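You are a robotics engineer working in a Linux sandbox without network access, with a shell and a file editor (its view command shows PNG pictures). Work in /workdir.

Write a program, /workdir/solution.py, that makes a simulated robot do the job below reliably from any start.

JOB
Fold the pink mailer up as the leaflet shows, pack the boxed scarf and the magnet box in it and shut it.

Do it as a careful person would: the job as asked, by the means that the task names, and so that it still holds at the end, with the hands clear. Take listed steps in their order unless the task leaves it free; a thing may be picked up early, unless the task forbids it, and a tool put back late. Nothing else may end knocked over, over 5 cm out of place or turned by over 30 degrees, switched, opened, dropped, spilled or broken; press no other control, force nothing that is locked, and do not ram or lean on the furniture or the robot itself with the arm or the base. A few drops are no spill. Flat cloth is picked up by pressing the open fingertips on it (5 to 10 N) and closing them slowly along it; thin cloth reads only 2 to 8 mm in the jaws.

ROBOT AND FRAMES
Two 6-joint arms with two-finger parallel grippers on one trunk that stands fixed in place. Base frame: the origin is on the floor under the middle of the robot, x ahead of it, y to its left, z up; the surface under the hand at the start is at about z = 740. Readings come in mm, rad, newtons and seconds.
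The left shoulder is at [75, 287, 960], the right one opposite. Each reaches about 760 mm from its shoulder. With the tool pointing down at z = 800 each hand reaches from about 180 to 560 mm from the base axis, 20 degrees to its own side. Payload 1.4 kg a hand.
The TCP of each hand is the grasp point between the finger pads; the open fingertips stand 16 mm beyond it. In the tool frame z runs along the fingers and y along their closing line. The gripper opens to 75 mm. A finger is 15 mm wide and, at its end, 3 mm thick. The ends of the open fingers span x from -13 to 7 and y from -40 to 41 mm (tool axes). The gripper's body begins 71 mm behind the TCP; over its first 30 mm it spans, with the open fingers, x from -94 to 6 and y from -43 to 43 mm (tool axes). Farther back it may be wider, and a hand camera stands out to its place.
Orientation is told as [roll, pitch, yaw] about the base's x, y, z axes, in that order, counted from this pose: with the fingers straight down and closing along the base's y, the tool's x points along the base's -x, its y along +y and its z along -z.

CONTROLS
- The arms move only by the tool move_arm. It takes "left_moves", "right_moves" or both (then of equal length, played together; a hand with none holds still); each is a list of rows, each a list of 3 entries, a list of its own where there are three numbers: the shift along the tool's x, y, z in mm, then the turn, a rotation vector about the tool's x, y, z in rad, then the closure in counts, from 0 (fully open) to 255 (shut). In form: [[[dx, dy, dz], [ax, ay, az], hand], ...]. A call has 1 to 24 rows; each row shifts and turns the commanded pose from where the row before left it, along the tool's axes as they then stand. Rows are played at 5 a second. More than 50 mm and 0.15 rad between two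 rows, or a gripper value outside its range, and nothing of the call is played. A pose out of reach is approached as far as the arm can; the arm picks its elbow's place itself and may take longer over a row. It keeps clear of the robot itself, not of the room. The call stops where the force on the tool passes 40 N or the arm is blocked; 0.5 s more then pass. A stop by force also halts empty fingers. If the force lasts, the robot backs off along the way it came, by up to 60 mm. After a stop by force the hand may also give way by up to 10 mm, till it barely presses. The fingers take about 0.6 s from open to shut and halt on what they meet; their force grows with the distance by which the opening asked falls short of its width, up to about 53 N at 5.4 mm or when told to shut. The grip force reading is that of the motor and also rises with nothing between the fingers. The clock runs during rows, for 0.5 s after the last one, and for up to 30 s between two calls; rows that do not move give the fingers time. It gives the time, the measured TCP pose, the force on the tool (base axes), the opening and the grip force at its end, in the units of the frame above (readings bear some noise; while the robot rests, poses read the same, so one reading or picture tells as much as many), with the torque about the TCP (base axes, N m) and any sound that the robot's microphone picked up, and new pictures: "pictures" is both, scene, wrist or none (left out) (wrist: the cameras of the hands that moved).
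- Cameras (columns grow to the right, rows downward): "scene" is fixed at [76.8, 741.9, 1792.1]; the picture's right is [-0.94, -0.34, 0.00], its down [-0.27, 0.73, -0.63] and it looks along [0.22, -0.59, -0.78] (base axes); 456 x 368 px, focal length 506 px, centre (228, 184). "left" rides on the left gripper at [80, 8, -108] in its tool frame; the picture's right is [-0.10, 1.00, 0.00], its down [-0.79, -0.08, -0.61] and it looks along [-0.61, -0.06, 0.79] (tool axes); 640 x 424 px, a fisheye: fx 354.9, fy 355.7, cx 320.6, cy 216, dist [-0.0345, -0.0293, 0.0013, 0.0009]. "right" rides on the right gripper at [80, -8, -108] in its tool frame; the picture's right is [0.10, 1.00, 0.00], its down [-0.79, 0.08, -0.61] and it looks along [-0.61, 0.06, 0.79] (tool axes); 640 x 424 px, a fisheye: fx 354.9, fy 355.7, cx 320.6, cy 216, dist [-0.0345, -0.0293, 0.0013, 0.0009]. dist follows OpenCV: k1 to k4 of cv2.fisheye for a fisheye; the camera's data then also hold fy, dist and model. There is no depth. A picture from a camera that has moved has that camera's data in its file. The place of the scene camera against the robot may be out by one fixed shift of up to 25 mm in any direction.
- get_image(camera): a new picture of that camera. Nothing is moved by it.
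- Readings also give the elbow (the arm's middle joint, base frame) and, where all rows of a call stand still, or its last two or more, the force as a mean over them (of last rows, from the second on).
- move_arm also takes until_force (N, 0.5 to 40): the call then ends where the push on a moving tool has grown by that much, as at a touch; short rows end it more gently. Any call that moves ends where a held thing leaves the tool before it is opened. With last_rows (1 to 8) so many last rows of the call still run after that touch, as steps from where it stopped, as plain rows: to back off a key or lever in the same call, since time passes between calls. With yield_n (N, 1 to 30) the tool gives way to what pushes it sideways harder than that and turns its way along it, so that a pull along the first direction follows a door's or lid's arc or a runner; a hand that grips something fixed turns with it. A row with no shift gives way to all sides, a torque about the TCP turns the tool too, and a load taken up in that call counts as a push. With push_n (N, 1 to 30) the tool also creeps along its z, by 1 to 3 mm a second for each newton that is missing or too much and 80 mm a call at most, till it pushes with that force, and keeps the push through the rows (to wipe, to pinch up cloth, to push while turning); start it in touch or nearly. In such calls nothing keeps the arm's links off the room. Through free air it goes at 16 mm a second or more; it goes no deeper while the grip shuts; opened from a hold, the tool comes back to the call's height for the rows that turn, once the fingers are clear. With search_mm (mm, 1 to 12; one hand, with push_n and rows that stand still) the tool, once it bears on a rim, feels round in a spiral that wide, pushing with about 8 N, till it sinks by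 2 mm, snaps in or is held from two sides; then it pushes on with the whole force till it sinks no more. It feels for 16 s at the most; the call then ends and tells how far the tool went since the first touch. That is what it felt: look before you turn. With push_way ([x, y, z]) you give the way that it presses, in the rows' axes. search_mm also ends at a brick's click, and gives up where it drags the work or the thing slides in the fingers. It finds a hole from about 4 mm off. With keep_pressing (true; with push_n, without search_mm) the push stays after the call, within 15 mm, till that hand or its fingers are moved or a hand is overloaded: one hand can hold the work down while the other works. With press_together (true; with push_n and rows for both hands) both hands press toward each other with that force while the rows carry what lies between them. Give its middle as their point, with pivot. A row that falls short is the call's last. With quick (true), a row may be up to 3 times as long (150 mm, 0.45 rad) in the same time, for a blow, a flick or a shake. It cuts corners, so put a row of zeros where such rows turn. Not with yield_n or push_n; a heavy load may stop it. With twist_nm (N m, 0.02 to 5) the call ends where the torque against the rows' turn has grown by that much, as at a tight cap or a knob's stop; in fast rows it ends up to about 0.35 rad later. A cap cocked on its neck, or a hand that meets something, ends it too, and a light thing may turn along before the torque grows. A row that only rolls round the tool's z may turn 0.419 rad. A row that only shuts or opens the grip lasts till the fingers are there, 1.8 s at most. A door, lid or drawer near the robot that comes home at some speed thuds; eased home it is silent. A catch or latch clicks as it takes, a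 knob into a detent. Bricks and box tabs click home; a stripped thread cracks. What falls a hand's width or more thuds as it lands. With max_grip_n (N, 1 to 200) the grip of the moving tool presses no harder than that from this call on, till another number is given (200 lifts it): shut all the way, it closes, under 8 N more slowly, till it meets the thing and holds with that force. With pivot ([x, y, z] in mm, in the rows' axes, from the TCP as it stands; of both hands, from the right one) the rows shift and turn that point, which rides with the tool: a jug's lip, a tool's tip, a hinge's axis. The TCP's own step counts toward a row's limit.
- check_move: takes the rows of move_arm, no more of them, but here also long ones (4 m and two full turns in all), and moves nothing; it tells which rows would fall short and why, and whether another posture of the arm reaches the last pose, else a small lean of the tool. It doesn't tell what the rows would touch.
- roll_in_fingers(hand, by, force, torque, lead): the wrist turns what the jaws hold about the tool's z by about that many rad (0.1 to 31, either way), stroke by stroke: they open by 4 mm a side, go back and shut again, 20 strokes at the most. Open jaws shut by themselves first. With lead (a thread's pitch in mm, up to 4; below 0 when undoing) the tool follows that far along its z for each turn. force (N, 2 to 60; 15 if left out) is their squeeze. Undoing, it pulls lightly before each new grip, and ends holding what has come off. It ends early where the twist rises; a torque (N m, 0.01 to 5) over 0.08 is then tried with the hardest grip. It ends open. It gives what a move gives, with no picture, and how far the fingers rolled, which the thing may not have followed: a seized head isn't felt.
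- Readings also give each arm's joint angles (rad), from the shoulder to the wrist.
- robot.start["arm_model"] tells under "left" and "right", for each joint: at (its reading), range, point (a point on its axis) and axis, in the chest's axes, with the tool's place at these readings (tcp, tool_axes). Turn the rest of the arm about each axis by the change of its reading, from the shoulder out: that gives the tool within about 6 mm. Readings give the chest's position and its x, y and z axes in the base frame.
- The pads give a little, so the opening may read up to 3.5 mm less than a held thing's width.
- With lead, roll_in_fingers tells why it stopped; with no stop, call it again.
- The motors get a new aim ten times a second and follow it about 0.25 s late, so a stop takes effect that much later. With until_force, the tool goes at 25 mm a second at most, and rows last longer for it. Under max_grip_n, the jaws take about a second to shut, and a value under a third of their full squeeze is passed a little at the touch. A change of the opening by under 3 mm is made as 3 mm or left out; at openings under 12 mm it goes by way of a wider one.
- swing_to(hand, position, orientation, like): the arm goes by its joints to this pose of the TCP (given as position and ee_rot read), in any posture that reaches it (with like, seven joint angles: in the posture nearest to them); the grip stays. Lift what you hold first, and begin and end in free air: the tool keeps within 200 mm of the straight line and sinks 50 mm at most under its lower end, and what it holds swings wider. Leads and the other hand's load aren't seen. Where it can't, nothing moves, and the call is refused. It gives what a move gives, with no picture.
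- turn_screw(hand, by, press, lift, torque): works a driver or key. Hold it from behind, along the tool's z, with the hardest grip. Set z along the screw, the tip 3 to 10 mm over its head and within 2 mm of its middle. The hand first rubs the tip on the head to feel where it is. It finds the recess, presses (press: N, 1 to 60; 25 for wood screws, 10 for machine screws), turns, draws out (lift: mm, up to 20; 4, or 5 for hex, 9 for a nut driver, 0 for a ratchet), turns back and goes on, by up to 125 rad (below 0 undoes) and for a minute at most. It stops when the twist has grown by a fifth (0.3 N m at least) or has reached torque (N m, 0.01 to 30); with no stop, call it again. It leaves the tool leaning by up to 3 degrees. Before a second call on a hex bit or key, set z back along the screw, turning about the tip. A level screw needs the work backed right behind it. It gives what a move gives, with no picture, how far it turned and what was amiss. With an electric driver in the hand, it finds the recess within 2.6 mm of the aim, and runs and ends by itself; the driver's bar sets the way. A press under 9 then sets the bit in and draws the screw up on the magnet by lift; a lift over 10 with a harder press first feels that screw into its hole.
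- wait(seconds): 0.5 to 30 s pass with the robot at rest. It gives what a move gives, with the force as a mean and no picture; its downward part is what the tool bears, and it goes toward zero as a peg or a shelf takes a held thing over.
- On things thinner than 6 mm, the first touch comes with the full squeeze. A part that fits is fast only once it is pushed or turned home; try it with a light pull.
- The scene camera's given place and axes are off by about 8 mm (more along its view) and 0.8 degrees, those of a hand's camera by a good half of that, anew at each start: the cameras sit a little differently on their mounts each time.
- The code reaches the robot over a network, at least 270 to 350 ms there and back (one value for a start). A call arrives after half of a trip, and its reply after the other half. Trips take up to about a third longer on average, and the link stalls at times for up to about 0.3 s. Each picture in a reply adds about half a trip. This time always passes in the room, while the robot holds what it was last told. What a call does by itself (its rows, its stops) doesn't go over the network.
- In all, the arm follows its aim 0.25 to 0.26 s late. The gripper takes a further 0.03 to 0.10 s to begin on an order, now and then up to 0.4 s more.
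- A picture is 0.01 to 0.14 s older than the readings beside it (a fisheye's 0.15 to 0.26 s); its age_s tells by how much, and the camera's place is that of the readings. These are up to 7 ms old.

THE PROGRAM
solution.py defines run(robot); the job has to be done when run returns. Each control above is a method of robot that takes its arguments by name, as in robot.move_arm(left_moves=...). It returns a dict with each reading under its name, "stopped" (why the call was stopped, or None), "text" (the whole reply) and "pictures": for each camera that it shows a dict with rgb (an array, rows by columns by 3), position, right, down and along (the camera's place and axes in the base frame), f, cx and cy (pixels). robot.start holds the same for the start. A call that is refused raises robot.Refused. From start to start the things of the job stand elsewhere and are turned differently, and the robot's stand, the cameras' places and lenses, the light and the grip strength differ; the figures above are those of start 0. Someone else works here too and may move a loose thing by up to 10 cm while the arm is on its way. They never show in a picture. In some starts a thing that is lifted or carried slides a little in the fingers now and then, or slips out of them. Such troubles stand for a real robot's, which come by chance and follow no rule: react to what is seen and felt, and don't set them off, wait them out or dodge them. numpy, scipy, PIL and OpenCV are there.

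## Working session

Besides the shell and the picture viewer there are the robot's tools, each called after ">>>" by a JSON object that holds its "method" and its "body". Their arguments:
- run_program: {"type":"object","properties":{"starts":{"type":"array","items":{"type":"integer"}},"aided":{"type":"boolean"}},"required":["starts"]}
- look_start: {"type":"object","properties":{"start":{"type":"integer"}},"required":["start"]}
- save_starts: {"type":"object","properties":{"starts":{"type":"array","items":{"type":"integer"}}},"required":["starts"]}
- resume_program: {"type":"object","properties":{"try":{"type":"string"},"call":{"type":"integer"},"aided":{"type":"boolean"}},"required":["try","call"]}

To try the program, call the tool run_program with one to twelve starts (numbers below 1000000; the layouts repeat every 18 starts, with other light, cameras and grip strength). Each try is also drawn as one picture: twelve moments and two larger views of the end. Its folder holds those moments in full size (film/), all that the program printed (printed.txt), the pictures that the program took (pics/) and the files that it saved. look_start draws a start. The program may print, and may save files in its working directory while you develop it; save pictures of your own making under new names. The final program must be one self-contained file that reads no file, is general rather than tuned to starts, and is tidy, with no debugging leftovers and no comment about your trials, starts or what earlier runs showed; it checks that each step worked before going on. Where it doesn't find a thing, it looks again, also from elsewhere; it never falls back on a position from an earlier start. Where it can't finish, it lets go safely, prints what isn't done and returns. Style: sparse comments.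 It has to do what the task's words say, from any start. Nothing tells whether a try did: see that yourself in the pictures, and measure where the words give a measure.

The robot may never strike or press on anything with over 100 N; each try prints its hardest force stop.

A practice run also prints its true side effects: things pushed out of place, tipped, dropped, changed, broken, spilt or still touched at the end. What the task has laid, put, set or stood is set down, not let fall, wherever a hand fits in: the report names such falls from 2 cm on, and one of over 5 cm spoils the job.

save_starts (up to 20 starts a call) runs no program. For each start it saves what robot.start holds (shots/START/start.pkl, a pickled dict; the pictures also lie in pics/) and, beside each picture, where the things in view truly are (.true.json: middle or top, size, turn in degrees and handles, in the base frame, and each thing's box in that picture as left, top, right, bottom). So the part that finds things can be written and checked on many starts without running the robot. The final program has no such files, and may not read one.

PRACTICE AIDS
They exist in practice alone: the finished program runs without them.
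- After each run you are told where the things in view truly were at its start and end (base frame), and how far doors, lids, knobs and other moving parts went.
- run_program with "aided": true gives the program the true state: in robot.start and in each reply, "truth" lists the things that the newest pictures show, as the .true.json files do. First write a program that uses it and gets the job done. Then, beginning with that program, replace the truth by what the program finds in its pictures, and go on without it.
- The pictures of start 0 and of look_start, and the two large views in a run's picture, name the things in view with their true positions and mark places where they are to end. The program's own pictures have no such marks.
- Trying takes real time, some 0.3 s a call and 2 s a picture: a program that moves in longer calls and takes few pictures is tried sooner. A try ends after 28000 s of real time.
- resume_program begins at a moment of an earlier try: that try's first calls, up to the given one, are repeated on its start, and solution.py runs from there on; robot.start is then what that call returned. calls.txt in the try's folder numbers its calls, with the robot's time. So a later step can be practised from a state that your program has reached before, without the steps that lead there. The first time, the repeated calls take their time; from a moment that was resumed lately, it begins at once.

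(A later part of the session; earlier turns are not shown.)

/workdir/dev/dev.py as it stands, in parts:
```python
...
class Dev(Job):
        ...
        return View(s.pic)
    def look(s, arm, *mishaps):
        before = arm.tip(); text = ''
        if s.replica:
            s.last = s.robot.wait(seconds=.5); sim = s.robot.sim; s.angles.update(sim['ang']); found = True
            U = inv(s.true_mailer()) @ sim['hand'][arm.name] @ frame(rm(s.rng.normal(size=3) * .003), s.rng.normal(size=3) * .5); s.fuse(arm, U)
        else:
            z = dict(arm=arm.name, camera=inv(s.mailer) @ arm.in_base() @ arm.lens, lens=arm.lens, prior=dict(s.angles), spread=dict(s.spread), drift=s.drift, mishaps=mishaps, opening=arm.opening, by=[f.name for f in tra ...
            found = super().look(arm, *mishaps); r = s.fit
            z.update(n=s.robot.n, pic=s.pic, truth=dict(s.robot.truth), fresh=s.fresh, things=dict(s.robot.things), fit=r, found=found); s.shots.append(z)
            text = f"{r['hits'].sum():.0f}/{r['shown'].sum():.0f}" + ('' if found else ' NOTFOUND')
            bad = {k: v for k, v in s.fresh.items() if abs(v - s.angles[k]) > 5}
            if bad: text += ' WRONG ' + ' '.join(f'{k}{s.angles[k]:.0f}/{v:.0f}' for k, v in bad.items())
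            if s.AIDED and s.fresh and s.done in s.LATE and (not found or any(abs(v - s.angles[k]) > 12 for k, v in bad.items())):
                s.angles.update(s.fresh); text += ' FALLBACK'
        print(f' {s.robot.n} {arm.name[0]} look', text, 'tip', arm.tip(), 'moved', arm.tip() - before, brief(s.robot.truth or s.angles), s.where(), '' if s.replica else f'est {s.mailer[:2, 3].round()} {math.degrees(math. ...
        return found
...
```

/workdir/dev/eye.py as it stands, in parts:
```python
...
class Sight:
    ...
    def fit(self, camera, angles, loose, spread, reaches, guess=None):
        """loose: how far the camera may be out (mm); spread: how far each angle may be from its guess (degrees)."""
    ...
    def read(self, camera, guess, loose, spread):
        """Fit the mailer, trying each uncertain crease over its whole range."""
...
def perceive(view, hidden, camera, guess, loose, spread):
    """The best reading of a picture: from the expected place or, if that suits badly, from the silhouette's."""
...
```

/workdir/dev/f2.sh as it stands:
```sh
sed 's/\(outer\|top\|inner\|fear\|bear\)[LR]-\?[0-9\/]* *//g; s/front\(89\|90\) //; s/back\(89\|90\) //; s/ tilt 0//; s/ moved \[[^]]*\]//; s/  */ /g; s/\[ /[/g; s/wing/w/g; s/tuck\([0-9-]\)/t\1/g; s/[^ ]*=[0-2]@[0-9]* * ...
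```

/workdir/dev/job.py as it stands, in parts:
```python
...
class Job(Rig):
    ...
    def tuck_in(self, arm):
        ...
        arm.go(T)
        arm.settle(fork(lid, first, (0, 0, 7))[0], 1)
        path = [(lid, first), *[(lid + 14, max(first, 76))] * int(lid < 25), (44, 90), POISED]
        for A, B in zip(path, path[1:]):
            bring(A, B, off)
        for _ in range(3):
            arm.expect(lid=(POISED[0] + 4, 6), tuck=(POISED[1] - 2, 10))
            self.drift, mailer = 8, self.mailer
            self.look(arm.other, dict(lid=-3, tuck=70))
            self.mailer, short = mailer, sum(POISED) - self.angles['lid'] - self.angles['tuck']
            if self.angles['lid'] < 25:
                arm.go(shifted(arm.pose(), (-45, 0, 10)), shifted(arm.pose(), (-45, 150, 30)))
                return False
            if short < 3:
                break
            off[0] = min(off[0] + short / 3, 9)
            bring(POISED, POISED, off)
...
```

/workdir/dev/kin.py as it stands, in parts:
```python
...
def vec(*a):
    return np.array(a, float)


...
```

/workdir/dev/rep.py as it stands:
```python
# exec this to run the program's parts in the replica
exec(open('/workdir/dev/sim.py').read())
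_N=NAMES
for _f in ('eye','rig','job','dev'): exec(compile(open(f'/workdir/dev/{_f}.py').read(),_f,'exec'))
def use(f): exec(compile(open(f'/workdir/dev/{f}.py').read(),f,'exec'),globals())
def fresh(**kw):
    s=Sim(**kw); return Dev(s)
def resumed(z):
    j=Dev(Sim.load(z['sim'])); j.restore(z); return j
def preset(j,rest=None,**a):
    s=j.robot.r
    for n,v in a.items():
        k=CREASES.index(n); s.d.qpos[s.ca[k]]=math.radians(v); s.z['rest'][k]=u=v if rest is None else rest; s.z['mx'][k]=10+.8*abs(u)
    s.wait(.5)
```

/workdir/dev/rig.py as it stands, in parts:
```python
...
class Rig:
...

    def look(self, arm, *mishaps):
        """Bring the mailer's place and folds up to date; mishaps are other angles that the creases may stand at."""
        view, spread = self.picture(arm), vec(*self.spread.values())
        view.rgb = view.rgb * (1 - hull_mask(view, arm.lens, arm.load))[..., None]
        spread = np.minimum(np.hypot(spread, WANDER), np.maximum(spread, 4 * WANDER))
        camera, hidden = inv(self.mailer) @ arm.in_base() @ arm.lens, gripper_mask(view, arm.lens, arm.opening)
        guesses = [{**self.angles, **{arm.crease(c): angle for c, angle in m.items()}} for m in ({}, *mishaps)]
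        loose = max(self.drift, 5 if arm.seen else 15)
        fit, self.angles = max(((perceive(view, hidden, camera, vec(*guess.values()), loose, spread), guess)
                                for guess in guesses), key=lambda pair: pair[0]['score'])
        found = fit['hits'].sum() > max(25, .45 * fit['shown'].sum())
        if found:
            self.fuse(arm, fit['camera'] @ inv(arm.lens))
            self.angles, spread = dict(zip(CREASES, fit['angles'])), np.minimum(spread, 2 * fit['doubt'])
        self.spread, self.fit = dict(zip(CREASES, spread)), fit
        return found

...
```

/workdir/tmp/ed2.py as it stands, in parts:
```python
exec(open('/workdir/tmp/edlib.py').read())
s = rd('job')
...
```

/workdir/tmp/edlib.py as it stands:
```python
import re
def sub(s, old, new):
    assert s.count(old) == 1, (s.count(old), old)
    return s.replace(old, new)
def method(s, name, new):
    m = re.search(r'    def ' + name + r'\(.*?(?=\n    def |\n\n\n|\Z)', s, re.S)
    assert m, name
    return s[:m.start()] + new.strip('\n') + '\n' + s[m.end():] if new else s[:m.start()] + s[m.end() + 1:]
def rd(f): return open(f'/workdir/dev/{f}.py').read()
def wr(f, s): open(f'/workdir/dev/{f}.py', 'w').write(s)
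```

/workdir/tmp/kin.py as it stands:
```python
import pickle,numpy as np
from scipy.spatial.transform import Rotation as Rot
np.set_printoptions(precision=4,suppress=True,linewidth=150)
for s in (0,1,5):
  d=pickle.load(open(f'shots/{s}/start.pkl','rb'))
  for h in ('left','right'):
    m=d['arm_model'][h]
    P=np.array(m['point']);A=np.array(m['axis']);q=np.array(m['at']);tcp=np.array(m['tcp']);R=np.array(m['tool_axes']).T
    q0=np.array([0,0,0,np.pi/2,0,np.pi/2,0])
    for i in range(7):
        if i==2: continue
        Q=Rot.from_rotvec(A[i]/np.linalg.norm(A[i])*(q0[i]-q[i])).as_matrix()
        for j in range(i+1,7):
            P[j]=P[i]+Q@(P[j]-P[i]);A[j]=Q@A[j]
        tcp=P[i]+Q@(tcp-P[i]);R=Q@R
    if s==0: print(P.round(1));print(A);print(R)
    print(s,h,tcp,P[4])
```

```bash
cd /workdir; python - <<'E'
exec(open('/workdir/tmp/edlib.py').read())
s=rd('rig')
s=sub(s,"def look(self, arm, *mishaps):","def look(self, arm, *mishaps, margin=0):")
s=sub(s,'''        fit, self.angles = max(((perceive(view, hidden, camera, vec(*guess.values()), loose, spread), guess)
                                for guess in guesses), key=lambda pair: pair[0]['score'])
''','''        fits = [perceive(view, hidden, camera, vec(*guess.values()), loose, spread) for guess in guesses]
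        best = np.argmax([fit['score'] - margin * (k > 0) for k, fit in enumerate(fits)])
        fit, self.angles = fits[best], guesses[best]
''')
wr('rig',s)
s=rd('job')
s=sub(s,"self.look(arm.other, dict(lid=-3, tuck=70))","self.look(arm.other, dict(lid=-3, tuck=70), margin=18)")
wr('job',s)
s=rd('dev')
s=sub(s,"def look(s, arm, *mishaps):","def look(s, arm, *mishaps, **kw):")
s=sub(s,"super().look(arm, *mishaps)","super().look(arm, *mishaps, **kw)")
wr('dev',s)
E
SAVE=0 SHOW='===|hits|!|Trying|fork|home' W=200 python dev/var.py x9 fold_flaps shut ac "MU=(.5,.45)" | sh dev/f2.sh
cat > tmp/miss.py <<'E'
def PRE(j):
    real=j.tuck_in; n=[0]
    def first(arm):
        n[0]+=1
        if n[0]>1: return real(arm)
        global forked; keep=forked
        forked=lambda p,s: keep(vec(*p)+(np.interp(p[2],(100,150),(0,-22)),0,0),s)
        try: return real(arm)
        finally: forked=keep
    j.tuck_in=first
E
SAVE=0 SHOW='===|hits|!|Trying|fork|home' W=200 python dev/var.py x9 fold_flaps shut ac "exec(open('/workdir/tmp/miss.py').read())" | sh dev/f2.sh
```

```text
## MU=(.5,.45)
a 436 f66 r fork 4 76 off [3.8 -2.3 5.6] tip [38.3 -34.3 182.6] o 30.5 g 1 F [10.5,6.3,8.0] lid3 t69 wL95 top
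a 440 f91 r fork 44 90 off [-1.6 -3.4 0.9] tip [-24.5 -35.4 118.2] o 49.9 g 1 F [-4.0,3.2,8.0] lid51 t80 wL95 t
a 444 f106 r fork 49 113 off [-1.2 0.1 -0.9] tip [-14.5 -31.9 98.8] o 49.0 g 2 F [-11.9,-3.0,4.0] lid57 t110 wL95 outer
a 449 f121 r fork 58 113 off [3.4 3.1 -0.3] tip [-11.6 -28.9 87.5] o 52.6 g 3 F [1.1,1.4,6.4] lid59 t115 wL95 
a 453 f136 r fork 69 106 off [7.1 2.1 1.5] tip [-14.5 -29.9 81.8] o 50.3 g 6 F [4.8,-0.7,5.6] lid64 t117 wL95 t
a 455 f156 r home tip [-66.5 -3.3 54.2] o 64.1 g 0 F [4.2,2.4,11.2] lid93 t86 wL95 wR93 M [
a === shut call 468 t 732 lid93 t86 wL95 wR93
a hits l_f0:=27@95 l_f0:=9@127 GAP w2-fing1_2=29@56 r_f0:tuck=7@103 GAP w2-fing-1_2=26@69 GAP rail-fing-1_1=32@87 GAP rail-fing-1_2=10@137 r_f0:lid=13@156
c 442 f66 r fork 6 76 off [2.6 -2.3 4.2] tip [34.8 -34.3 180.5] o 30.6 g 0 F [10.1,6.5,6.9] lid5 t71 wL97 top
c 446 f91 r fork 44 90 off [-1.1 -2.5 0.7] tip [-24. -34.5 118. ] o 49.8 g 1 F [-2.9,2.6,7.2] lid50 t83 wL97 t
c 450 f106 r fork 49 113 off [-0.6 0.6 -1. ] tip [-13.9 -31.4 98.7] o 49.0 g 2 F [-9.7,-4.1,2.7] lid55 t113 wL97 
c 455 f121 r fork 58 113 off [2.6 1.1 0.3] tip [-12.3 -30.9 88.1] o 52.6 g 2 F [1.1,1.4,6.0] lid57 t116 wL97 to
c 459 f136 r fork 69 106 off [5.3 0.4 1. ] tip [-16.4 -31.6 81.2] o 50.2 g 5 F [8.3,4.9,1.8] lid65 t117 wL97 to
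c 461 f156 r home tip [-66.8 -0.5 54.3] o 64.1 g 0 F [3.3,1.8,11.9] lid94 t85 wL97 wR96 M [
c === shut call 474 t 737 lid93 t85 wL97 wR96
c hits l_f0:=26@93 GAP w2-fing1_2=29@57 r_f0:tuck=6@96 GAP w2-fing-1_2=23@69 l_f0:=8@139 GAP rail-fing-1_1=32@88 GAP rail-fing-1_2=9@131 r_f0:lid=14@156
## exec(open('/workdir/tmp/miss.py').read())
a 436 f66 r fork 4 76 off [5.3 -1.6 3.7] tip [17.9 -33.6 180.7] o 30.7 g 1 F [10.2,6.3,6.8] lid-3 t66 wL95 to
a 439 f88 r fork 44 90 off [-0.4 -0.5 -1.4] tip [-28.7 -32.5 115.9] o 49.6 g 1 F [-2.0,0.9,4.4] lid3 t98 wL95 to
a 443 f103 r fork 49 113 off [-0.9 1.1 -1.6] tip [-14.2 -30.9 98. ] o 48.7 g 1 F [-6.2,-3.9,0.5] back88 lid-3 t114 wL95 
a 469 f208 r fork 17 76 off [3.7 -1.1 -0. ] tip [15.2 -33.1 166.9] o 30.8 g 0 F [10.1,6.5,5.3] lid11 t86 wL95 
a ! 472 stopped in row 1 (right) by force
a ! 475 stopped in row 3 (right) by force
a 477 f243 r fork 44 90 off [43.7 -7.8 44.1] tip [20.8 -39.8 161.4] o 49.7 g 0 F [-0.5,0.5,0.3] lid6 t77 wL95 t
a ! 478 stopped in row 13 (right) by force
a 483 f276 r fork 49 113 off [0.4 1.5 -1.4] tip [-12.9 -30.5 98.3] o 48.8 g 0 F [-1.3,0.0,-2.1] lid68 t-4 wL95 
a 488 f292 r fork 49 113 off [2.8 -1. 1.6] tip [-1.5 -33. 101.3] o 49.0 g 2 F [-7.1,-4.1,3.2] lid64 t-8 wL95 
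a 493 f307 r fork 49 113 off [2. -0.9 1.2] tip [-2.3 -32.9 100.9] o 49.1 g 3 F [-0.4,1.1,5.1] lid64 t-8 wL95 
a 496 f316 r fork 49 113 off [1.6 -0.7 0.8] tip [-2.7 -32.7 100.5] o 49.1 g 3 F [-0.6,0.8,4.7] lid64 t-9 wL95 
a 500 f331 r fork 58 113 off [-1.4 -0.1 -0.8] tip [-7.4 -32.1 87. ] o 52.7 g 3 F [-0.2,-0.5,8.6] lid74 t-15 wL95 
a 504 f346 r fork 69 106 off [2.1 -0.2 -0.4] tip [-10.5 -32.2 79.8] o 50.1 g 4 F [7.7,5.0,1.7] lid77 t-20 wL95 
a 506 f368 r home tip [-68.8 -0.2 44.4] o 64.1 g 1 F [-1.3,0.7,16.9] front91 back91 lid88 t33 wL95 wR92 M 
a 535 f486 r fork 44 90 off [0.5 0.7 -0.2] tip [-22.4 -31.3 117. ] o 49.7 g 0 F [-8.3,-5.2,0.9] lid65 t15 wL94 
a 537 f495 r fork 49 113 off [0.4 -0. 0.4] tip [-12.9 -32. 100.1] o 48.8 g 0 F [-8.0,-4.8,2.0] lid73 t15 wL94 
a 542 f511 r fork 49 113 off [0.5 -0.1 0.3] tip [-3.8 -32.1 100. ] o 48.8 g 0 F [-8.0,-5.1,0.1] lid71 t15 wL94 
a 545 f520 r fork 49 113 off [-0.4 0.3 -0.2] tip [-4.7 -31.7 99.5] o 48.8 g 0 F [-6.3,-3.9,0.6] lid71 t15 wL94 
a 548 f529 r fork 49 113 off [-0.8 0.5 -0.4] tip [-5.1 -31.5 99.3] o 48.8 g 0 F [-5.0,-3.1,0.9] lid71 t15 wL94 
a 552 f544 r fork 58 113 off [-0.6 -0.3 -0.4] tip [-6.5 -32.3 87.4] o 52.4 g 0 F [2.1,-0.2,5.7] lid79 t15 wL94 
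a 556 f559 r fork 69 106 off [1.4 -1.2 0.5] tip [-11.2 -33.2 80.7] o 49.7 g 1 F [5.8,3.3,-0.5] lid84 t15 wL94 
a 558 f581 r home tip [-66.5 0.4 60.3] o 64.1 g 0 F [2.8,2.5,15.1] lid89 t18 wL94 wR92 M [
a 587 f697 r fork 44 90 off [0.5 0.6 -0.2] tip [-22.3 -31.4 117.1] o 49.7 g 0 F [-8.3,-5.2,0.9] lid66 t15 wL94 
a 589 f706 r fork 49 113 off [0.3 -0.3 0.4] tip [-13. -32.3 100.1] o 48.8 g 0 F [-7.9,-4.8,2.0] lid73 t15 wL94 
a 594 f722 r fork 49 113 off [0.5 -0. 0.2] tip [-3.8 -32. 99.9] o 48.8 g 0 F [-6.7,-4.3,0.4] lid71 t15 wL94 
a 597 f731 r fork 49 113 off [-0.4 0.4 -0.1] tip [-4.7 -31.6 99.5] o 48.8 g 0 F [-5.3,-3.4,0.9] lid72 t15 wL94 
a 600 f740 r fork 49 113 off [-0.8 0.5 -0.4] tip [-5.1 -31.5 99.3] o 48.8 g 0 F [-4.3,-2.7,1.1] lid72 t15 wL94 
a 604 f755 r fork 58 113 off [-0.4 -0.2 -0.3] tip [-6.4 -32.2 87.5] o 52.4 g 0 F [2.1,0.1,5.8] lid80 t15 wL94 
a 608 f770 r fork 69 106 off [1.4 -1.3 0.7] tip [-11.3 -33.3 81. ] o 49.6 g 1 F [7.1,4.2,-0.1] lid84 t15 wL94 
a 610 f792 r home tip [-65.9 0.3 60.4] o 64.2 g 0 F [1.7,1.9,18.9] lid89 t19 wL94 wR91 M [
a 639 f908 r fork 44 90 off [0.8 0.4 -0.1] tip [-22.1 -31.6 117.2] o 49.7 g 0 F [-8.4,-5.2,0.7] lid65 t15 wL94 
a 641 f917 r fork 49 113 off [0.4 -0.2 0.3] tip [-12.9 -32.2 100. ] o 48.8 g 0 F [-8.0,-4.8,2.0] lid73 t15 wL94 
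a 646 f933 r fork 49 113 off [0.6 -0.1 0.2] tip [-3.7 -32.1 99.9] o 48.8 g 0 F [-6.5,-4.4,0.2] lid70 t15 wL94 
a 649 f942 r fork 49 113 off [-0.3 0.3 -0.2] tip [-4.6 -31.7 99.4] o 48.8 g 0 F [-5.2,-3.5,0.7] lid71 t15 wL94 
a 652 f951 r fork 49 113 off [-0.7 0.5 -0.4] tip [-5. -31.5 99.3] o 48.8 g 0 F [-4.2,-2.8,1.0] lid71 t15 wL94 
a 655 f963 r fork 58 113 off [-1.7 0.8 -0.5] tip [-7.6 -31.2 87.3] o 52.4 g 0 F [1.9,0.2,6.2] lid79 t15 wL93 
a 658 f975 r fork 69 106 off [-0.1 -0.1 -0.8] tip [-12.8 -32.1 79.4] o 49.7 g 1 F [9.1,4.9,1.4] lid84 t15 wL93 
a 660 f997 r home tip [-65.3 -0.5 59.7] o 64.1 g 0 F [1.6,1.7,19.4] lid89 t20 wL93 wR91 M [
a === RAISED Trouble('the lid would not stay shut') ['shut']
a Trying to shut the lid: the lid would not stay shut
a === WITHDRAW 672 lid54 t15 wL93 wR91 M [441. -20.] 1
a 701 f1147 r fork 44 90 off [0.6 0.7 -0.3] tip [-22.3 -31.3 117. ] o 49.7 g 0 F [-8.2,-5.1,0.9] lid65 t15 wL93 
a 703 f1156 r fork 49 113 off [0.3 -0.4 0.2] tip [-13. -32.4 99.9] o 48.8 g 0 F [-8.0,-4.8,2.0] lid73 t15 wL93 
a 708 f1172 r fork 49 113 off [0.4 -0. 0.1] tip [-3.9 -32. 99.8] o 48.8 g 0 F [-7.4,-4.4,0.1] lid71 t15 wL93 
a 711 f1181 r fork 49 113 off [-0.5 0.3 -0.2] tip [-4.8 -31.7 99.4] o 48.8 g 0 F [-5.8,-3.5,0.7] lid71 t15 wL93 
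a 714 f1190 r fork 49 113 off [-0.8 0.4 -0.5] tip [-5.1 -31.6 99.2] o 48.8 g 0 F [-4.7,-2.8,1.0] lid71 t15 wL93 
a 718 f1205 r fork 58 113 off [-0.5 -0.3 -0.4] tip [-6.4 -32.3 87.4] o 52.4 g 0 F [2.6,0.2,5.7] lid79 t15 wL93 
a 722 f1220 r fork 69 106 off [1.4 -1.2 0.5] tip [-11.3 -33.2 80.7] o 49.7 g 1 F [6.5,3.7,-0.3] lid83 t15 wL93 
a 724 f1242 r home tip [-66.7 0.4 60.1] o 64.1 g 0 F [3.5,2.6,11.2] lid89 t17 wL93 wR91 M 
a 753 f1358 r fork 44 90 off [0.7 0.5 -0.1] tip [-22.2 -31.5 117.2] o 49.7 g 0 F [-8.4,-5.2,0.8] lid65 t15 wL93 
a 755 f1367 r fork 49 113 off [0.2 -0.3 0.2] tip [-13.2 -32.3 99.9] o 48.8 g 0 F [-7.9,-4.7,2.0] lid73 t15 wL93 
a 760 f1383 r fork 49 113 off [0.4 0.1 0.2] tip [-3.9 -31.9 99.9] o 48.8 g 0 F [-7.4,-4.9,-0.1] lid71 t15 wL93 
a 763 f1392 r fork 49 113 off [-0.4 0.5 -0.2] tip [-4.7 -31.5 99.5] o 48.8 g 0 F [-5.9,-3.8,0.5] lid71 t15 wL93 
a 766 f1401 r fork 49 113 off [-0.8 0.6 -0.4] tip [-5.1 -31.4 99.3] o 48.8 g 0 F [-4.8,-3.1,0.9] lid71 t15 wL93 
a 769 f1413 r fork 58 113 off [-1.7 0.9 -0.6] tip [-7.6 -31.1 87.2] o 52.4 g 0 F [1.9,0.1,6.2] lid79 t15 wL93 
a 772 f1425 r fork 69 106 off [0.1 -0.2 -0.8] tip [-12.6 -32.2 79.4] o 49.7 g 0 F [8.9,4.6,1.3] lid84 t15 wL93 
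a 774 f1447 r home tip [-65.4 -0.7 60.2] o 64.1 g 0 F [2.4,2.0,15.4] lid89 t19 wL93 wR90 M 
a 803 f1563 r fork 44 90 off [0.8 0.5 -0.1] tip [-22.1 -31.5 117.1] o 49.7 g 0 F [-8.4,-5.2,0.8] lid65 t15 wL93 
a 805 f1572 r fork 49 113 off [0.2 -0.4 0.2] tip [-13.1 -32.4 99.8] o 48.8 g 0 F [-8.0,-4.7,2.1] lid73 t15 wL93 
a 810 f1588 r fork 49 113 off [0.6 0. 0.3] tip [-3.7 -32. 100. ] o 48.8 g 0 F [-6.4,-4.2,0.5] lid71 t15 wL93 
a 813 f1597 r fork 49 113 off [-0.2 0.4 -0.2] tip [-4.5 -31.6 99.5] o 48.8 g 0 F [-5.1,-3.3,0.9] lid71 t15 wL93 
a 816 f1606 r fork 49 113 off [-0.6 0.5 -0.4] tip [-4.9 -31.5 99.3] o 48.8 g 0 F [-4.1,-2.6,1.2] lid72 t15 wL93 
a 819 f1618 r fork 58 113 off [-1.6 1. -0.6] tip [-7.5 -31. 87.2] o 52.4 g 0 F [1.8,0.2,6.2] lid80 t15 wL93 
a 822 f1630 r fork 69 106 off [0. -0.1 -1. ] tip [-12.6 -32.1 79.3] o 49.7 g 0 F [8.9,4.6,1.3] lid85 t15 wL93 
a 824 f1652 r home tip [-64.9 -1.1 60.6] o 64.1 g 0 F [2.5,2.2,15.4] lid89 t19 wL93 wR90 M 
a 853 f1768 r fork 44 90 off [1. 0.3 -0. ] tip [-21.9 -31.7 117.3] o 49.7 g 0 F [-8.4,-5.1,0.7] lid65 t15 wL93 
a 855 f1777 r fork 49 113 off [0.5 0. 0.2] tip [-12.8 -32. 99.9] o 48.8 g 0 F [-8.0,-4.7,2.1] lid73 t15 wL93 
a 860 f1793 r fork 49 113 off [0.6 -0. 0.2] tip [-3.7 -32. 99.9] o 48.8 g 0 F [-7.3,-4.6,0.2] lid70 t15 wL93 
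a 863 f1802 r fork 49 113 off [-0.4 0.4 -0.3] tip [-4.7 -31.6 99.4] o 48.8 g 0 F [-5.8,-3.6,0.7] lid71 t15 wL93 
a 866 f1811 r fork 49 113 off [-0.8 0.5 -0.5] tip [-5.1 -31.5 99.2] o 48.8 g 0 F [-4.7,-2.8,1.0] lid71 t15 wL93 
a 869 f1823 r fork 58 113 off [-1.7 0.8 -0.6] tip [-7.6 -31.2 87.1] o 52.4 g 0 F [1.9,0.1,6.2] lid79 t15 wL93 
a 872 f1835 r fork 69 106 off [0.2 -0.2 -0.9] tip [-12.5 -32.2 79.3] o 49.7 g 1 F [8.8,4.5,1.2] lid84 t15 wL93 
a 874 f1857 r home tip [-65.1 -0.3 59.8] o 64.2 g 0 F [1.7,1.4,19.0] lid89 t20 wL92 wR90 M 
a 903 f1973 r fork 44 90 off [0.8 0.6 -0.2] tip [-22.1 -31.4 117.1] o 49.7 g 0 F [-8.3,-5.1,0.9] lid65 t15 wL92 
a 905 f1982 r fork 49 113 off [0.4 -0.2 0.1] tip [-12.9 -32.2 99.8] o 48.8 g 0 F [-8.0,-4.7,2.1] lid73 t15 wL92 
a 910 f1998 r fork 49 113 off [0.7 -0. 0.3] tip [-3.6 -32. 100. ] o 48.8 g 0 F [-6.8,-4.6,0.6] lid71 t15 wL92 
a 913 f2007 r fork 49 113 off [-0.2 0.4 -0.1] tip [-4.5 -31.6 99.6] o 48.8 g 0 F [-5.3,-3.6,1.0] lid71 t15 wL92 
a 916 f2016 r fork 49 113 off [-0.6 0.5 -0.4] tip [-4.9 -31.5 99.2] o 48.8 g 0 F [-4.3,-2.8,1.2] lid71 t15 wL92 
a 920 f2031 r fork 58 113 off [-0.8 -0.1 -0.6] tip [-6.7 -32.1 87.2] o 52.4 g 0 F [1.4,-0.6,5.3] lid79 t15 wL92 
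a 924 f2046 r fork 69 106 off [1.4 -1.2 0.6] tip [-11.3 -33.2 80.8] o 49.6 g 1 F [7.2,4.2,-0.0] lid84 t15 wL92 
a 926 f2068 r home tip [-65.8 -0.1 60.3] o 64.2 g 0 F [1.9,1.8,18.8] lid89 t19 wL92 wR90 M 
a === RAISED Trouble('the lid would not stay shut') ['shut']
a Trying to shut the lid: the lid would not stay shut
a === WITHDRAW 938 lid54 t15 wL92 wR90 M [441. -26.] -1
a 967 f2218 r fork 44 90 off [0.9 0.5 -0.1] tip [-22. -31.5 117.2] o 49.7 g 0 F [-8.3,-5.1,0.7] lid65 t15 wL92 
a 969 f2227 r fork 49 113 off [0.2 -0.3 0.1] tip [-13.1 -32.3 99.8] o 48.8 g 0 F [-7.9,-4.7,2.0] lid72 t15 wL92 
a 974 f2243 r fork 49 113 off [0.5 0.1 0.1] tip [-3.8 -31.9 99.8] o 48.8 g 0 F [-7.0,-4.7,-0.2] lid70 t15 wL92 
a 977 f2252 r fork 49 113 off [-0.4 0.4 -0.3] tip [-4.7 -31.6 99.4] o 48.8 g 0 F [-5.6,-3.7,0.5] lid71 t15 wL92 
a 980 f2261 r fork 49 113 off [-0.8 0.5 -0.4] tip [-5.1 -31.5 99.3] o 48.8 g 0 F [-4.5,-3.0,0.8] lid71 t15 wL92 
a 983 f2273 r fork 58 113 off [-1.6 0.8 -0.5] tip [-7.5 -31.2 87.2] o 52.3 g 0 F [1.8,0.1,6.1] lid79 t15 wL92 
a 986 f2285 r fork 69 106 off [-0.2 -0.3 -1.2] tip [-12.8 -32.3 79.1] o 49.7 g 0 F [9.1,4.8,1.4] lid84 t15 wL92 
a 988 f2307 r home tip [-65.6 -0.9 59.6] o 64.1 g 0 F [3.4,2.4,11.5] lid89 t18 wL92 wR90 M 
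a 1017 f2423 r fork 44 90 off [1. 0.4 -0. ] tip [-21.9 -31.6 117.2] o 49.7 g 0 F [-8.3,-5.0,0.7] lid65 t15 wL92 
a 1019 f2432 r fork 49 113 off [0.3 -0. 0. ] tip [-13. -32. 99.7] o 48.8 g 0 F [-7.9,-4.6,2.1] lid73 t15 wL92 outer
a 1024 f2448 r fork 49 113 off [0.7 -0. 0.3] tip [-3.6 -32. 99.9] o 48.8 g 0 F [-6.8,-4.3,0.3] lid71 t15 wL92 outer
a 1027 f2457 r fork 49 113 off [-0.3 0.5 -0.2] tip [-4.6 -31.5 99.5] o 48.8 g 0 F [-5.3,-3.4,0.8] lid71 t15 wL92 outer
a 1030 f2466 r fork 49 113 off [-0.6 0.6 -0.4] tip [-4.9 -31.4 99.3] o 48.8 g 0 F [-4.3,-2.7,1.1] lid71 t15 wL92 outer
a 1034 f2481 r fork 58 113 off [-0.5 -0.2 -0.3] tip [-6.4 -32.2 87.5] o 52.4 g 0 F [1.9,-0.2,6.0] lid79 t15 wL92 
a 1038 f2496 r fork 69 106 off [1.4 -1.2 0.5] tip [-11.3 -33.2 80.7] o 49.7 g 1 F [7.7,4.2,0.0] lid83 t15 wL92 
a 1040 f2518 r home tip [-66.7 0.2 60.1] o 64.1 g 0 F [2.7,2.1,15.0] lid89 t18 wL92 wR90 M
a 1069 f2634 r fork 44 90 off [1.3 0.1 0. ] tip [-21.6 -31.9 117.3] o 49.7 g 0 F [-8.4,-5.1,0.6] lid65 t15 wL92 
a 1071 f2643 r fork 49 113 off [-0. -0.5 0.1] tip [-13.3 -32.5 99.8] o 48.8 g 0 F [-7.9,-4.6,2.1] lid73 t15 wL92 outer
a 1076 f2659 r fork 49 113 off [0.5 0.1 0.1] tip [-3.8 -31.9 99.8] o 48.8 g 0 F [-7.2,-4.6,0.0] lid71 t15 wL92 
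a 1079 f2668 r fork 49 113 off [-0.3 0.5 -0.2] tip [-4.6 -31.5 99.4] o 48.8 g 0 F [-5.7,-3.6,0.6] lid71 t15 wL92 outer
a 1082 f2677 r fork 49 113 off [-0.7 0.6 -0.4] tip [-5. -31.4 99.3] o 48.8 g 0 F [-4.7,-2.9,0.9] lid71 t15 wL92 outer
a 1086 f2692 r fork 58 113 off [-0.5 -0.2 -0.5] tip [-6.4 -32.2 87.3] o 52.4 g 0 F [2.5,0.2,5.8] lid79 t15 wL92 
a 1090 f2707 r fork 69 106 off [1.3 -1.2 0.6] tip [-11.3 -33.2 80.8] o 49.6 g 1 F [6.9,3.7,-0.2] lid84 t15 wL92 
a 1092 f2729 r home tip [-66.1 -0.2 60.4] o 64.1 g 0 F [2.9,2.4,14.9] lid89 t18 wL92 wR90 M
a 1121 f2845 r fork 44 90 off [1.1 0.3 -0. ] tip [-21.7 -31.7 117.3] o 49.7 g 0 F [-8.4,-5.0,0.7] lid65 t15 wL92 
a 1123 f2854 r fork 49 113 off [0. -0.5 0.1] tip [-13.3 -32.5 99.7] o 48.8 g 0 F [-7.9,-4.6,2.1] lid73 t15 wL92 outer
a 1128 f2870 r fork 49 113 off [0.6 0. 0.3] tip [-3.7 -32. 100. ] o 48.8 g 0 F [-7.6,-4.9,0.3] lid71 t15 wL92 
a 1131 f2879 r fork 49 113 off [-0.3 0.5 -0.3] tip [-4.6 -31.5 99.4] o 48.8 g 0 F [-5.9,-3.8,0.8] lid71 t15 wL92 outer
a 1134 f2888 r fork 49 113 off [-0.6 0.6 -0.5] tip [-4.9 -31.4 99.2] o 48.8 g 0 F [-4.7,-3.0,1.1] lid71 t15 wL92 outer
a 1138 f2903 r fork 58 113 off [-0.7 -0.2 -0.5] tip [-6.6 -32.2 87.3] o 52.4 g 0 F [2.5,0.1,5.5] lid79 t15 wL92 
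a 1142 f2918 r fork 69 106 off [1.5 -1.1 0.7] tip [-11.2 -33.1 81. ] o 49.7 g 1 F [7.1,4.1,-0.1] lid84 t15 wL92 
a 1144 f2940 r home tip [-65.8 -0.2 60.2] o 64.2 g 0 F [1.9,1.6,19.0] lid89 t19 wL92 wR90 M
a 1173 f3056 r fork 44 90 off [1.2 0.2 -0. ] tip [-21.7 -31.8 117.3] o 49.7 g 0 F [-8.3,-5.0,0.7] lid65 t15 wL92 
a 1175 f3065 r fork 49 113 off [0.1 -0.5 -0. ] tip [-13.2 -32.5 99.7] o 48.8 g 0 F [-7.9,-4.6,2.1] lid73 t15 wL92 outer
a 1180 f3081 r fork 49 113 off [0.5 0.3 -0.1] tip [-3.8 -31.7 99.6] o 48.8 g 0 F [-5.9,-4.0,-0.5] lid71 t15 wL92 oute
a 1183 f3090 r fork 49 113 off [-0.4 0.7 -0.5] tip [-4.7 -31.3 99.2] o 48.8 g 0 F [-4.6,-3.1,0.2] lid71 t15 wL92 outer
a 1186 f3099 r fork 49 113 off [-0.8 0.8 -0.6] tip [-5.1 -31.2 99.1] o 48.8 g 0 F [-3.7,-2.4,0.6] lid71 t15 wL92 outer
a 1189 f3111 r fork 58 113 off [-1.4 1. -0.6] tip [-7.4 -31. 87.2] o 52.4 g 0 F [1.7,0.1,6.2] lid79 t15 wL92 
a 1191 f3120 r fork 69 106 off [0.7 -0.2 -1.6] tip [-12. -32.2 78.6] o 49.7 g 0 F [6.7,3.0,3.2] lid85 t15 wL92 
a 1193 f3142 r home tip [-64.4 -1.3 59.1] o 64.2 g 0 F [1.5,1.4,19.4] lid89 t21 wL92 wR90 M
a === RAISED Trouble('the lid would not stay shut') ['shut']
a Trying to shut the lid: the lid would not stay shut
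a === WITHDRAW 1205 lid54 t15 wL92 wR90 M [441. -32.] -3
a === GAVE UP shut the lid
c 442 f66 r fork 6 76 off [3.6 -1.8 2.2] tip [13.8 -33.8 178.5] o 30.6 g 0 F [9.6,6.4,6.2] t68 wL97 in
c 445 f88 r fork 44 90 off [-0.3 -0.4 -0.9] tip [-28.5 -32.4 116.3] o 49.6 g 1 F [-1.5,1.0,4.5] lid4 t103 wL97 t
c 449 f103 r fork 49 113 off [-0. 1.4 -1.2] tip [-13.3 -30.6 98.5] o 48.7 g 1 F [-5.9,-4.5,0.7] back88 lid-4 t115 wL97 
c 475 f206 r fork 16 77 off [2.5 -1.2 -0.8] tip [16. -33.2 166.9] o 30.6 g 0 F [10.0,6.8,4.8] lid12 t85 wL97 
c 479 f231 r fork 44 90 off [0.9 -0.8 0. ] tip [-22. -32.8 117.3] o 49.8 g 1 F [1.2,2.8,4.7] lid47 t81 wL97 t
c 483 f246 r fork 49 113 off [-2.1 0.2 -1.4] tip [-15.4 -31.8 98.3] o 48.9 g 1 F [-7.9,-5.0,1.9] lid57 t97 wL96 
c 486 f255 r fork 49 113 off [-0.4 -0.5 -0.2] tip [-11.1 -32.5 99.5] o 48.9 g 1 F [-8.4,-5.4,2.3] lid55 t104 wL96 
c 489 f264 r fork 49 113 off [-0.1 -0.8 0. ] tip [-9.8 -32.8 99.7] o 48.9 g 1 F [-8.7,-5.4,2.1] lid54 t106 wL96 
c 494 f279 r fork 58 113 off [2.2 -1. 1.1] tip [-9.1 -33. 88.8] o 52.6 g 2 F [-1.3,-0.2,8.1] lid59 t109 wL96 
c 498 f294 r fork 69 106 off [2.1 -0.2 -0.6] tip [-16. -32.2 79.7] o 50.1 g 4 F [4.7,3.6,1.6] lid70 t103 wL96 
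c 500 f315 r home tip [-66.2 1.7 53.2] o 64.1 g 0 F [1.8,1.0,16.5] lid94 t84 wL96 wR96 M [
c === shut call 513 t 789 lid90 t89 wL96 wR95
c hits l_f0:=26@97 GAP w2-fing-1_2=25@203 r_f0:tuck=35@219 l_f0:=8@102 GAP rail-fing-1_1=31@233 r_f1:tuck=3@89 GAP rail-fing-1_2=7@292 r_f2:tuck=3@102 r_f0:lid=25@220
```

```bash
cd /workdir; ls; wc -l dev/*.py; cat mk.sh
```

```text
__pycache__
dev
mk.sh
pics
runs
shots
solution.py
start0
tmp
    63 dev/base1.py
    33 dev/cam.py
    54 dev/clear.py
   146 dev/dev.py
    15 dev/ev.py
    47 dev/exp.py
   381 dev/eye.py
     6 dev/film.py
    27 dev/fork.py
    13 dev/hdr.py
     4 dev/ids.py
   926 dev/job.py
    93 dev/kin.py
    55 dev/model.py
     8 dev/off.py
    11 dev/pics.py
    14 dev/rep.py
   299 dev/rig.py
    13 dev/sheet.py
   208 dev/sim.py
    85 dev/track0.py
     9 dev/try.py
    29 dev/var.py
    25 dev/x1.py
     5 dev/x10.py
    15 dev/x11.py
    64 dev/x2.py
    80 dev/x3.py
    89 dev/x4.py
    65 dev/x5.py
    70 dev/x6.py
    28 dev/x7.py
    47 dev/x8.py
     9 dev/x9.py
  3036 total
cd /workdir/dev; cat kin.py cam.py model.py eye.py rig.py job.py dev.py $1.py > ../solution.py
```

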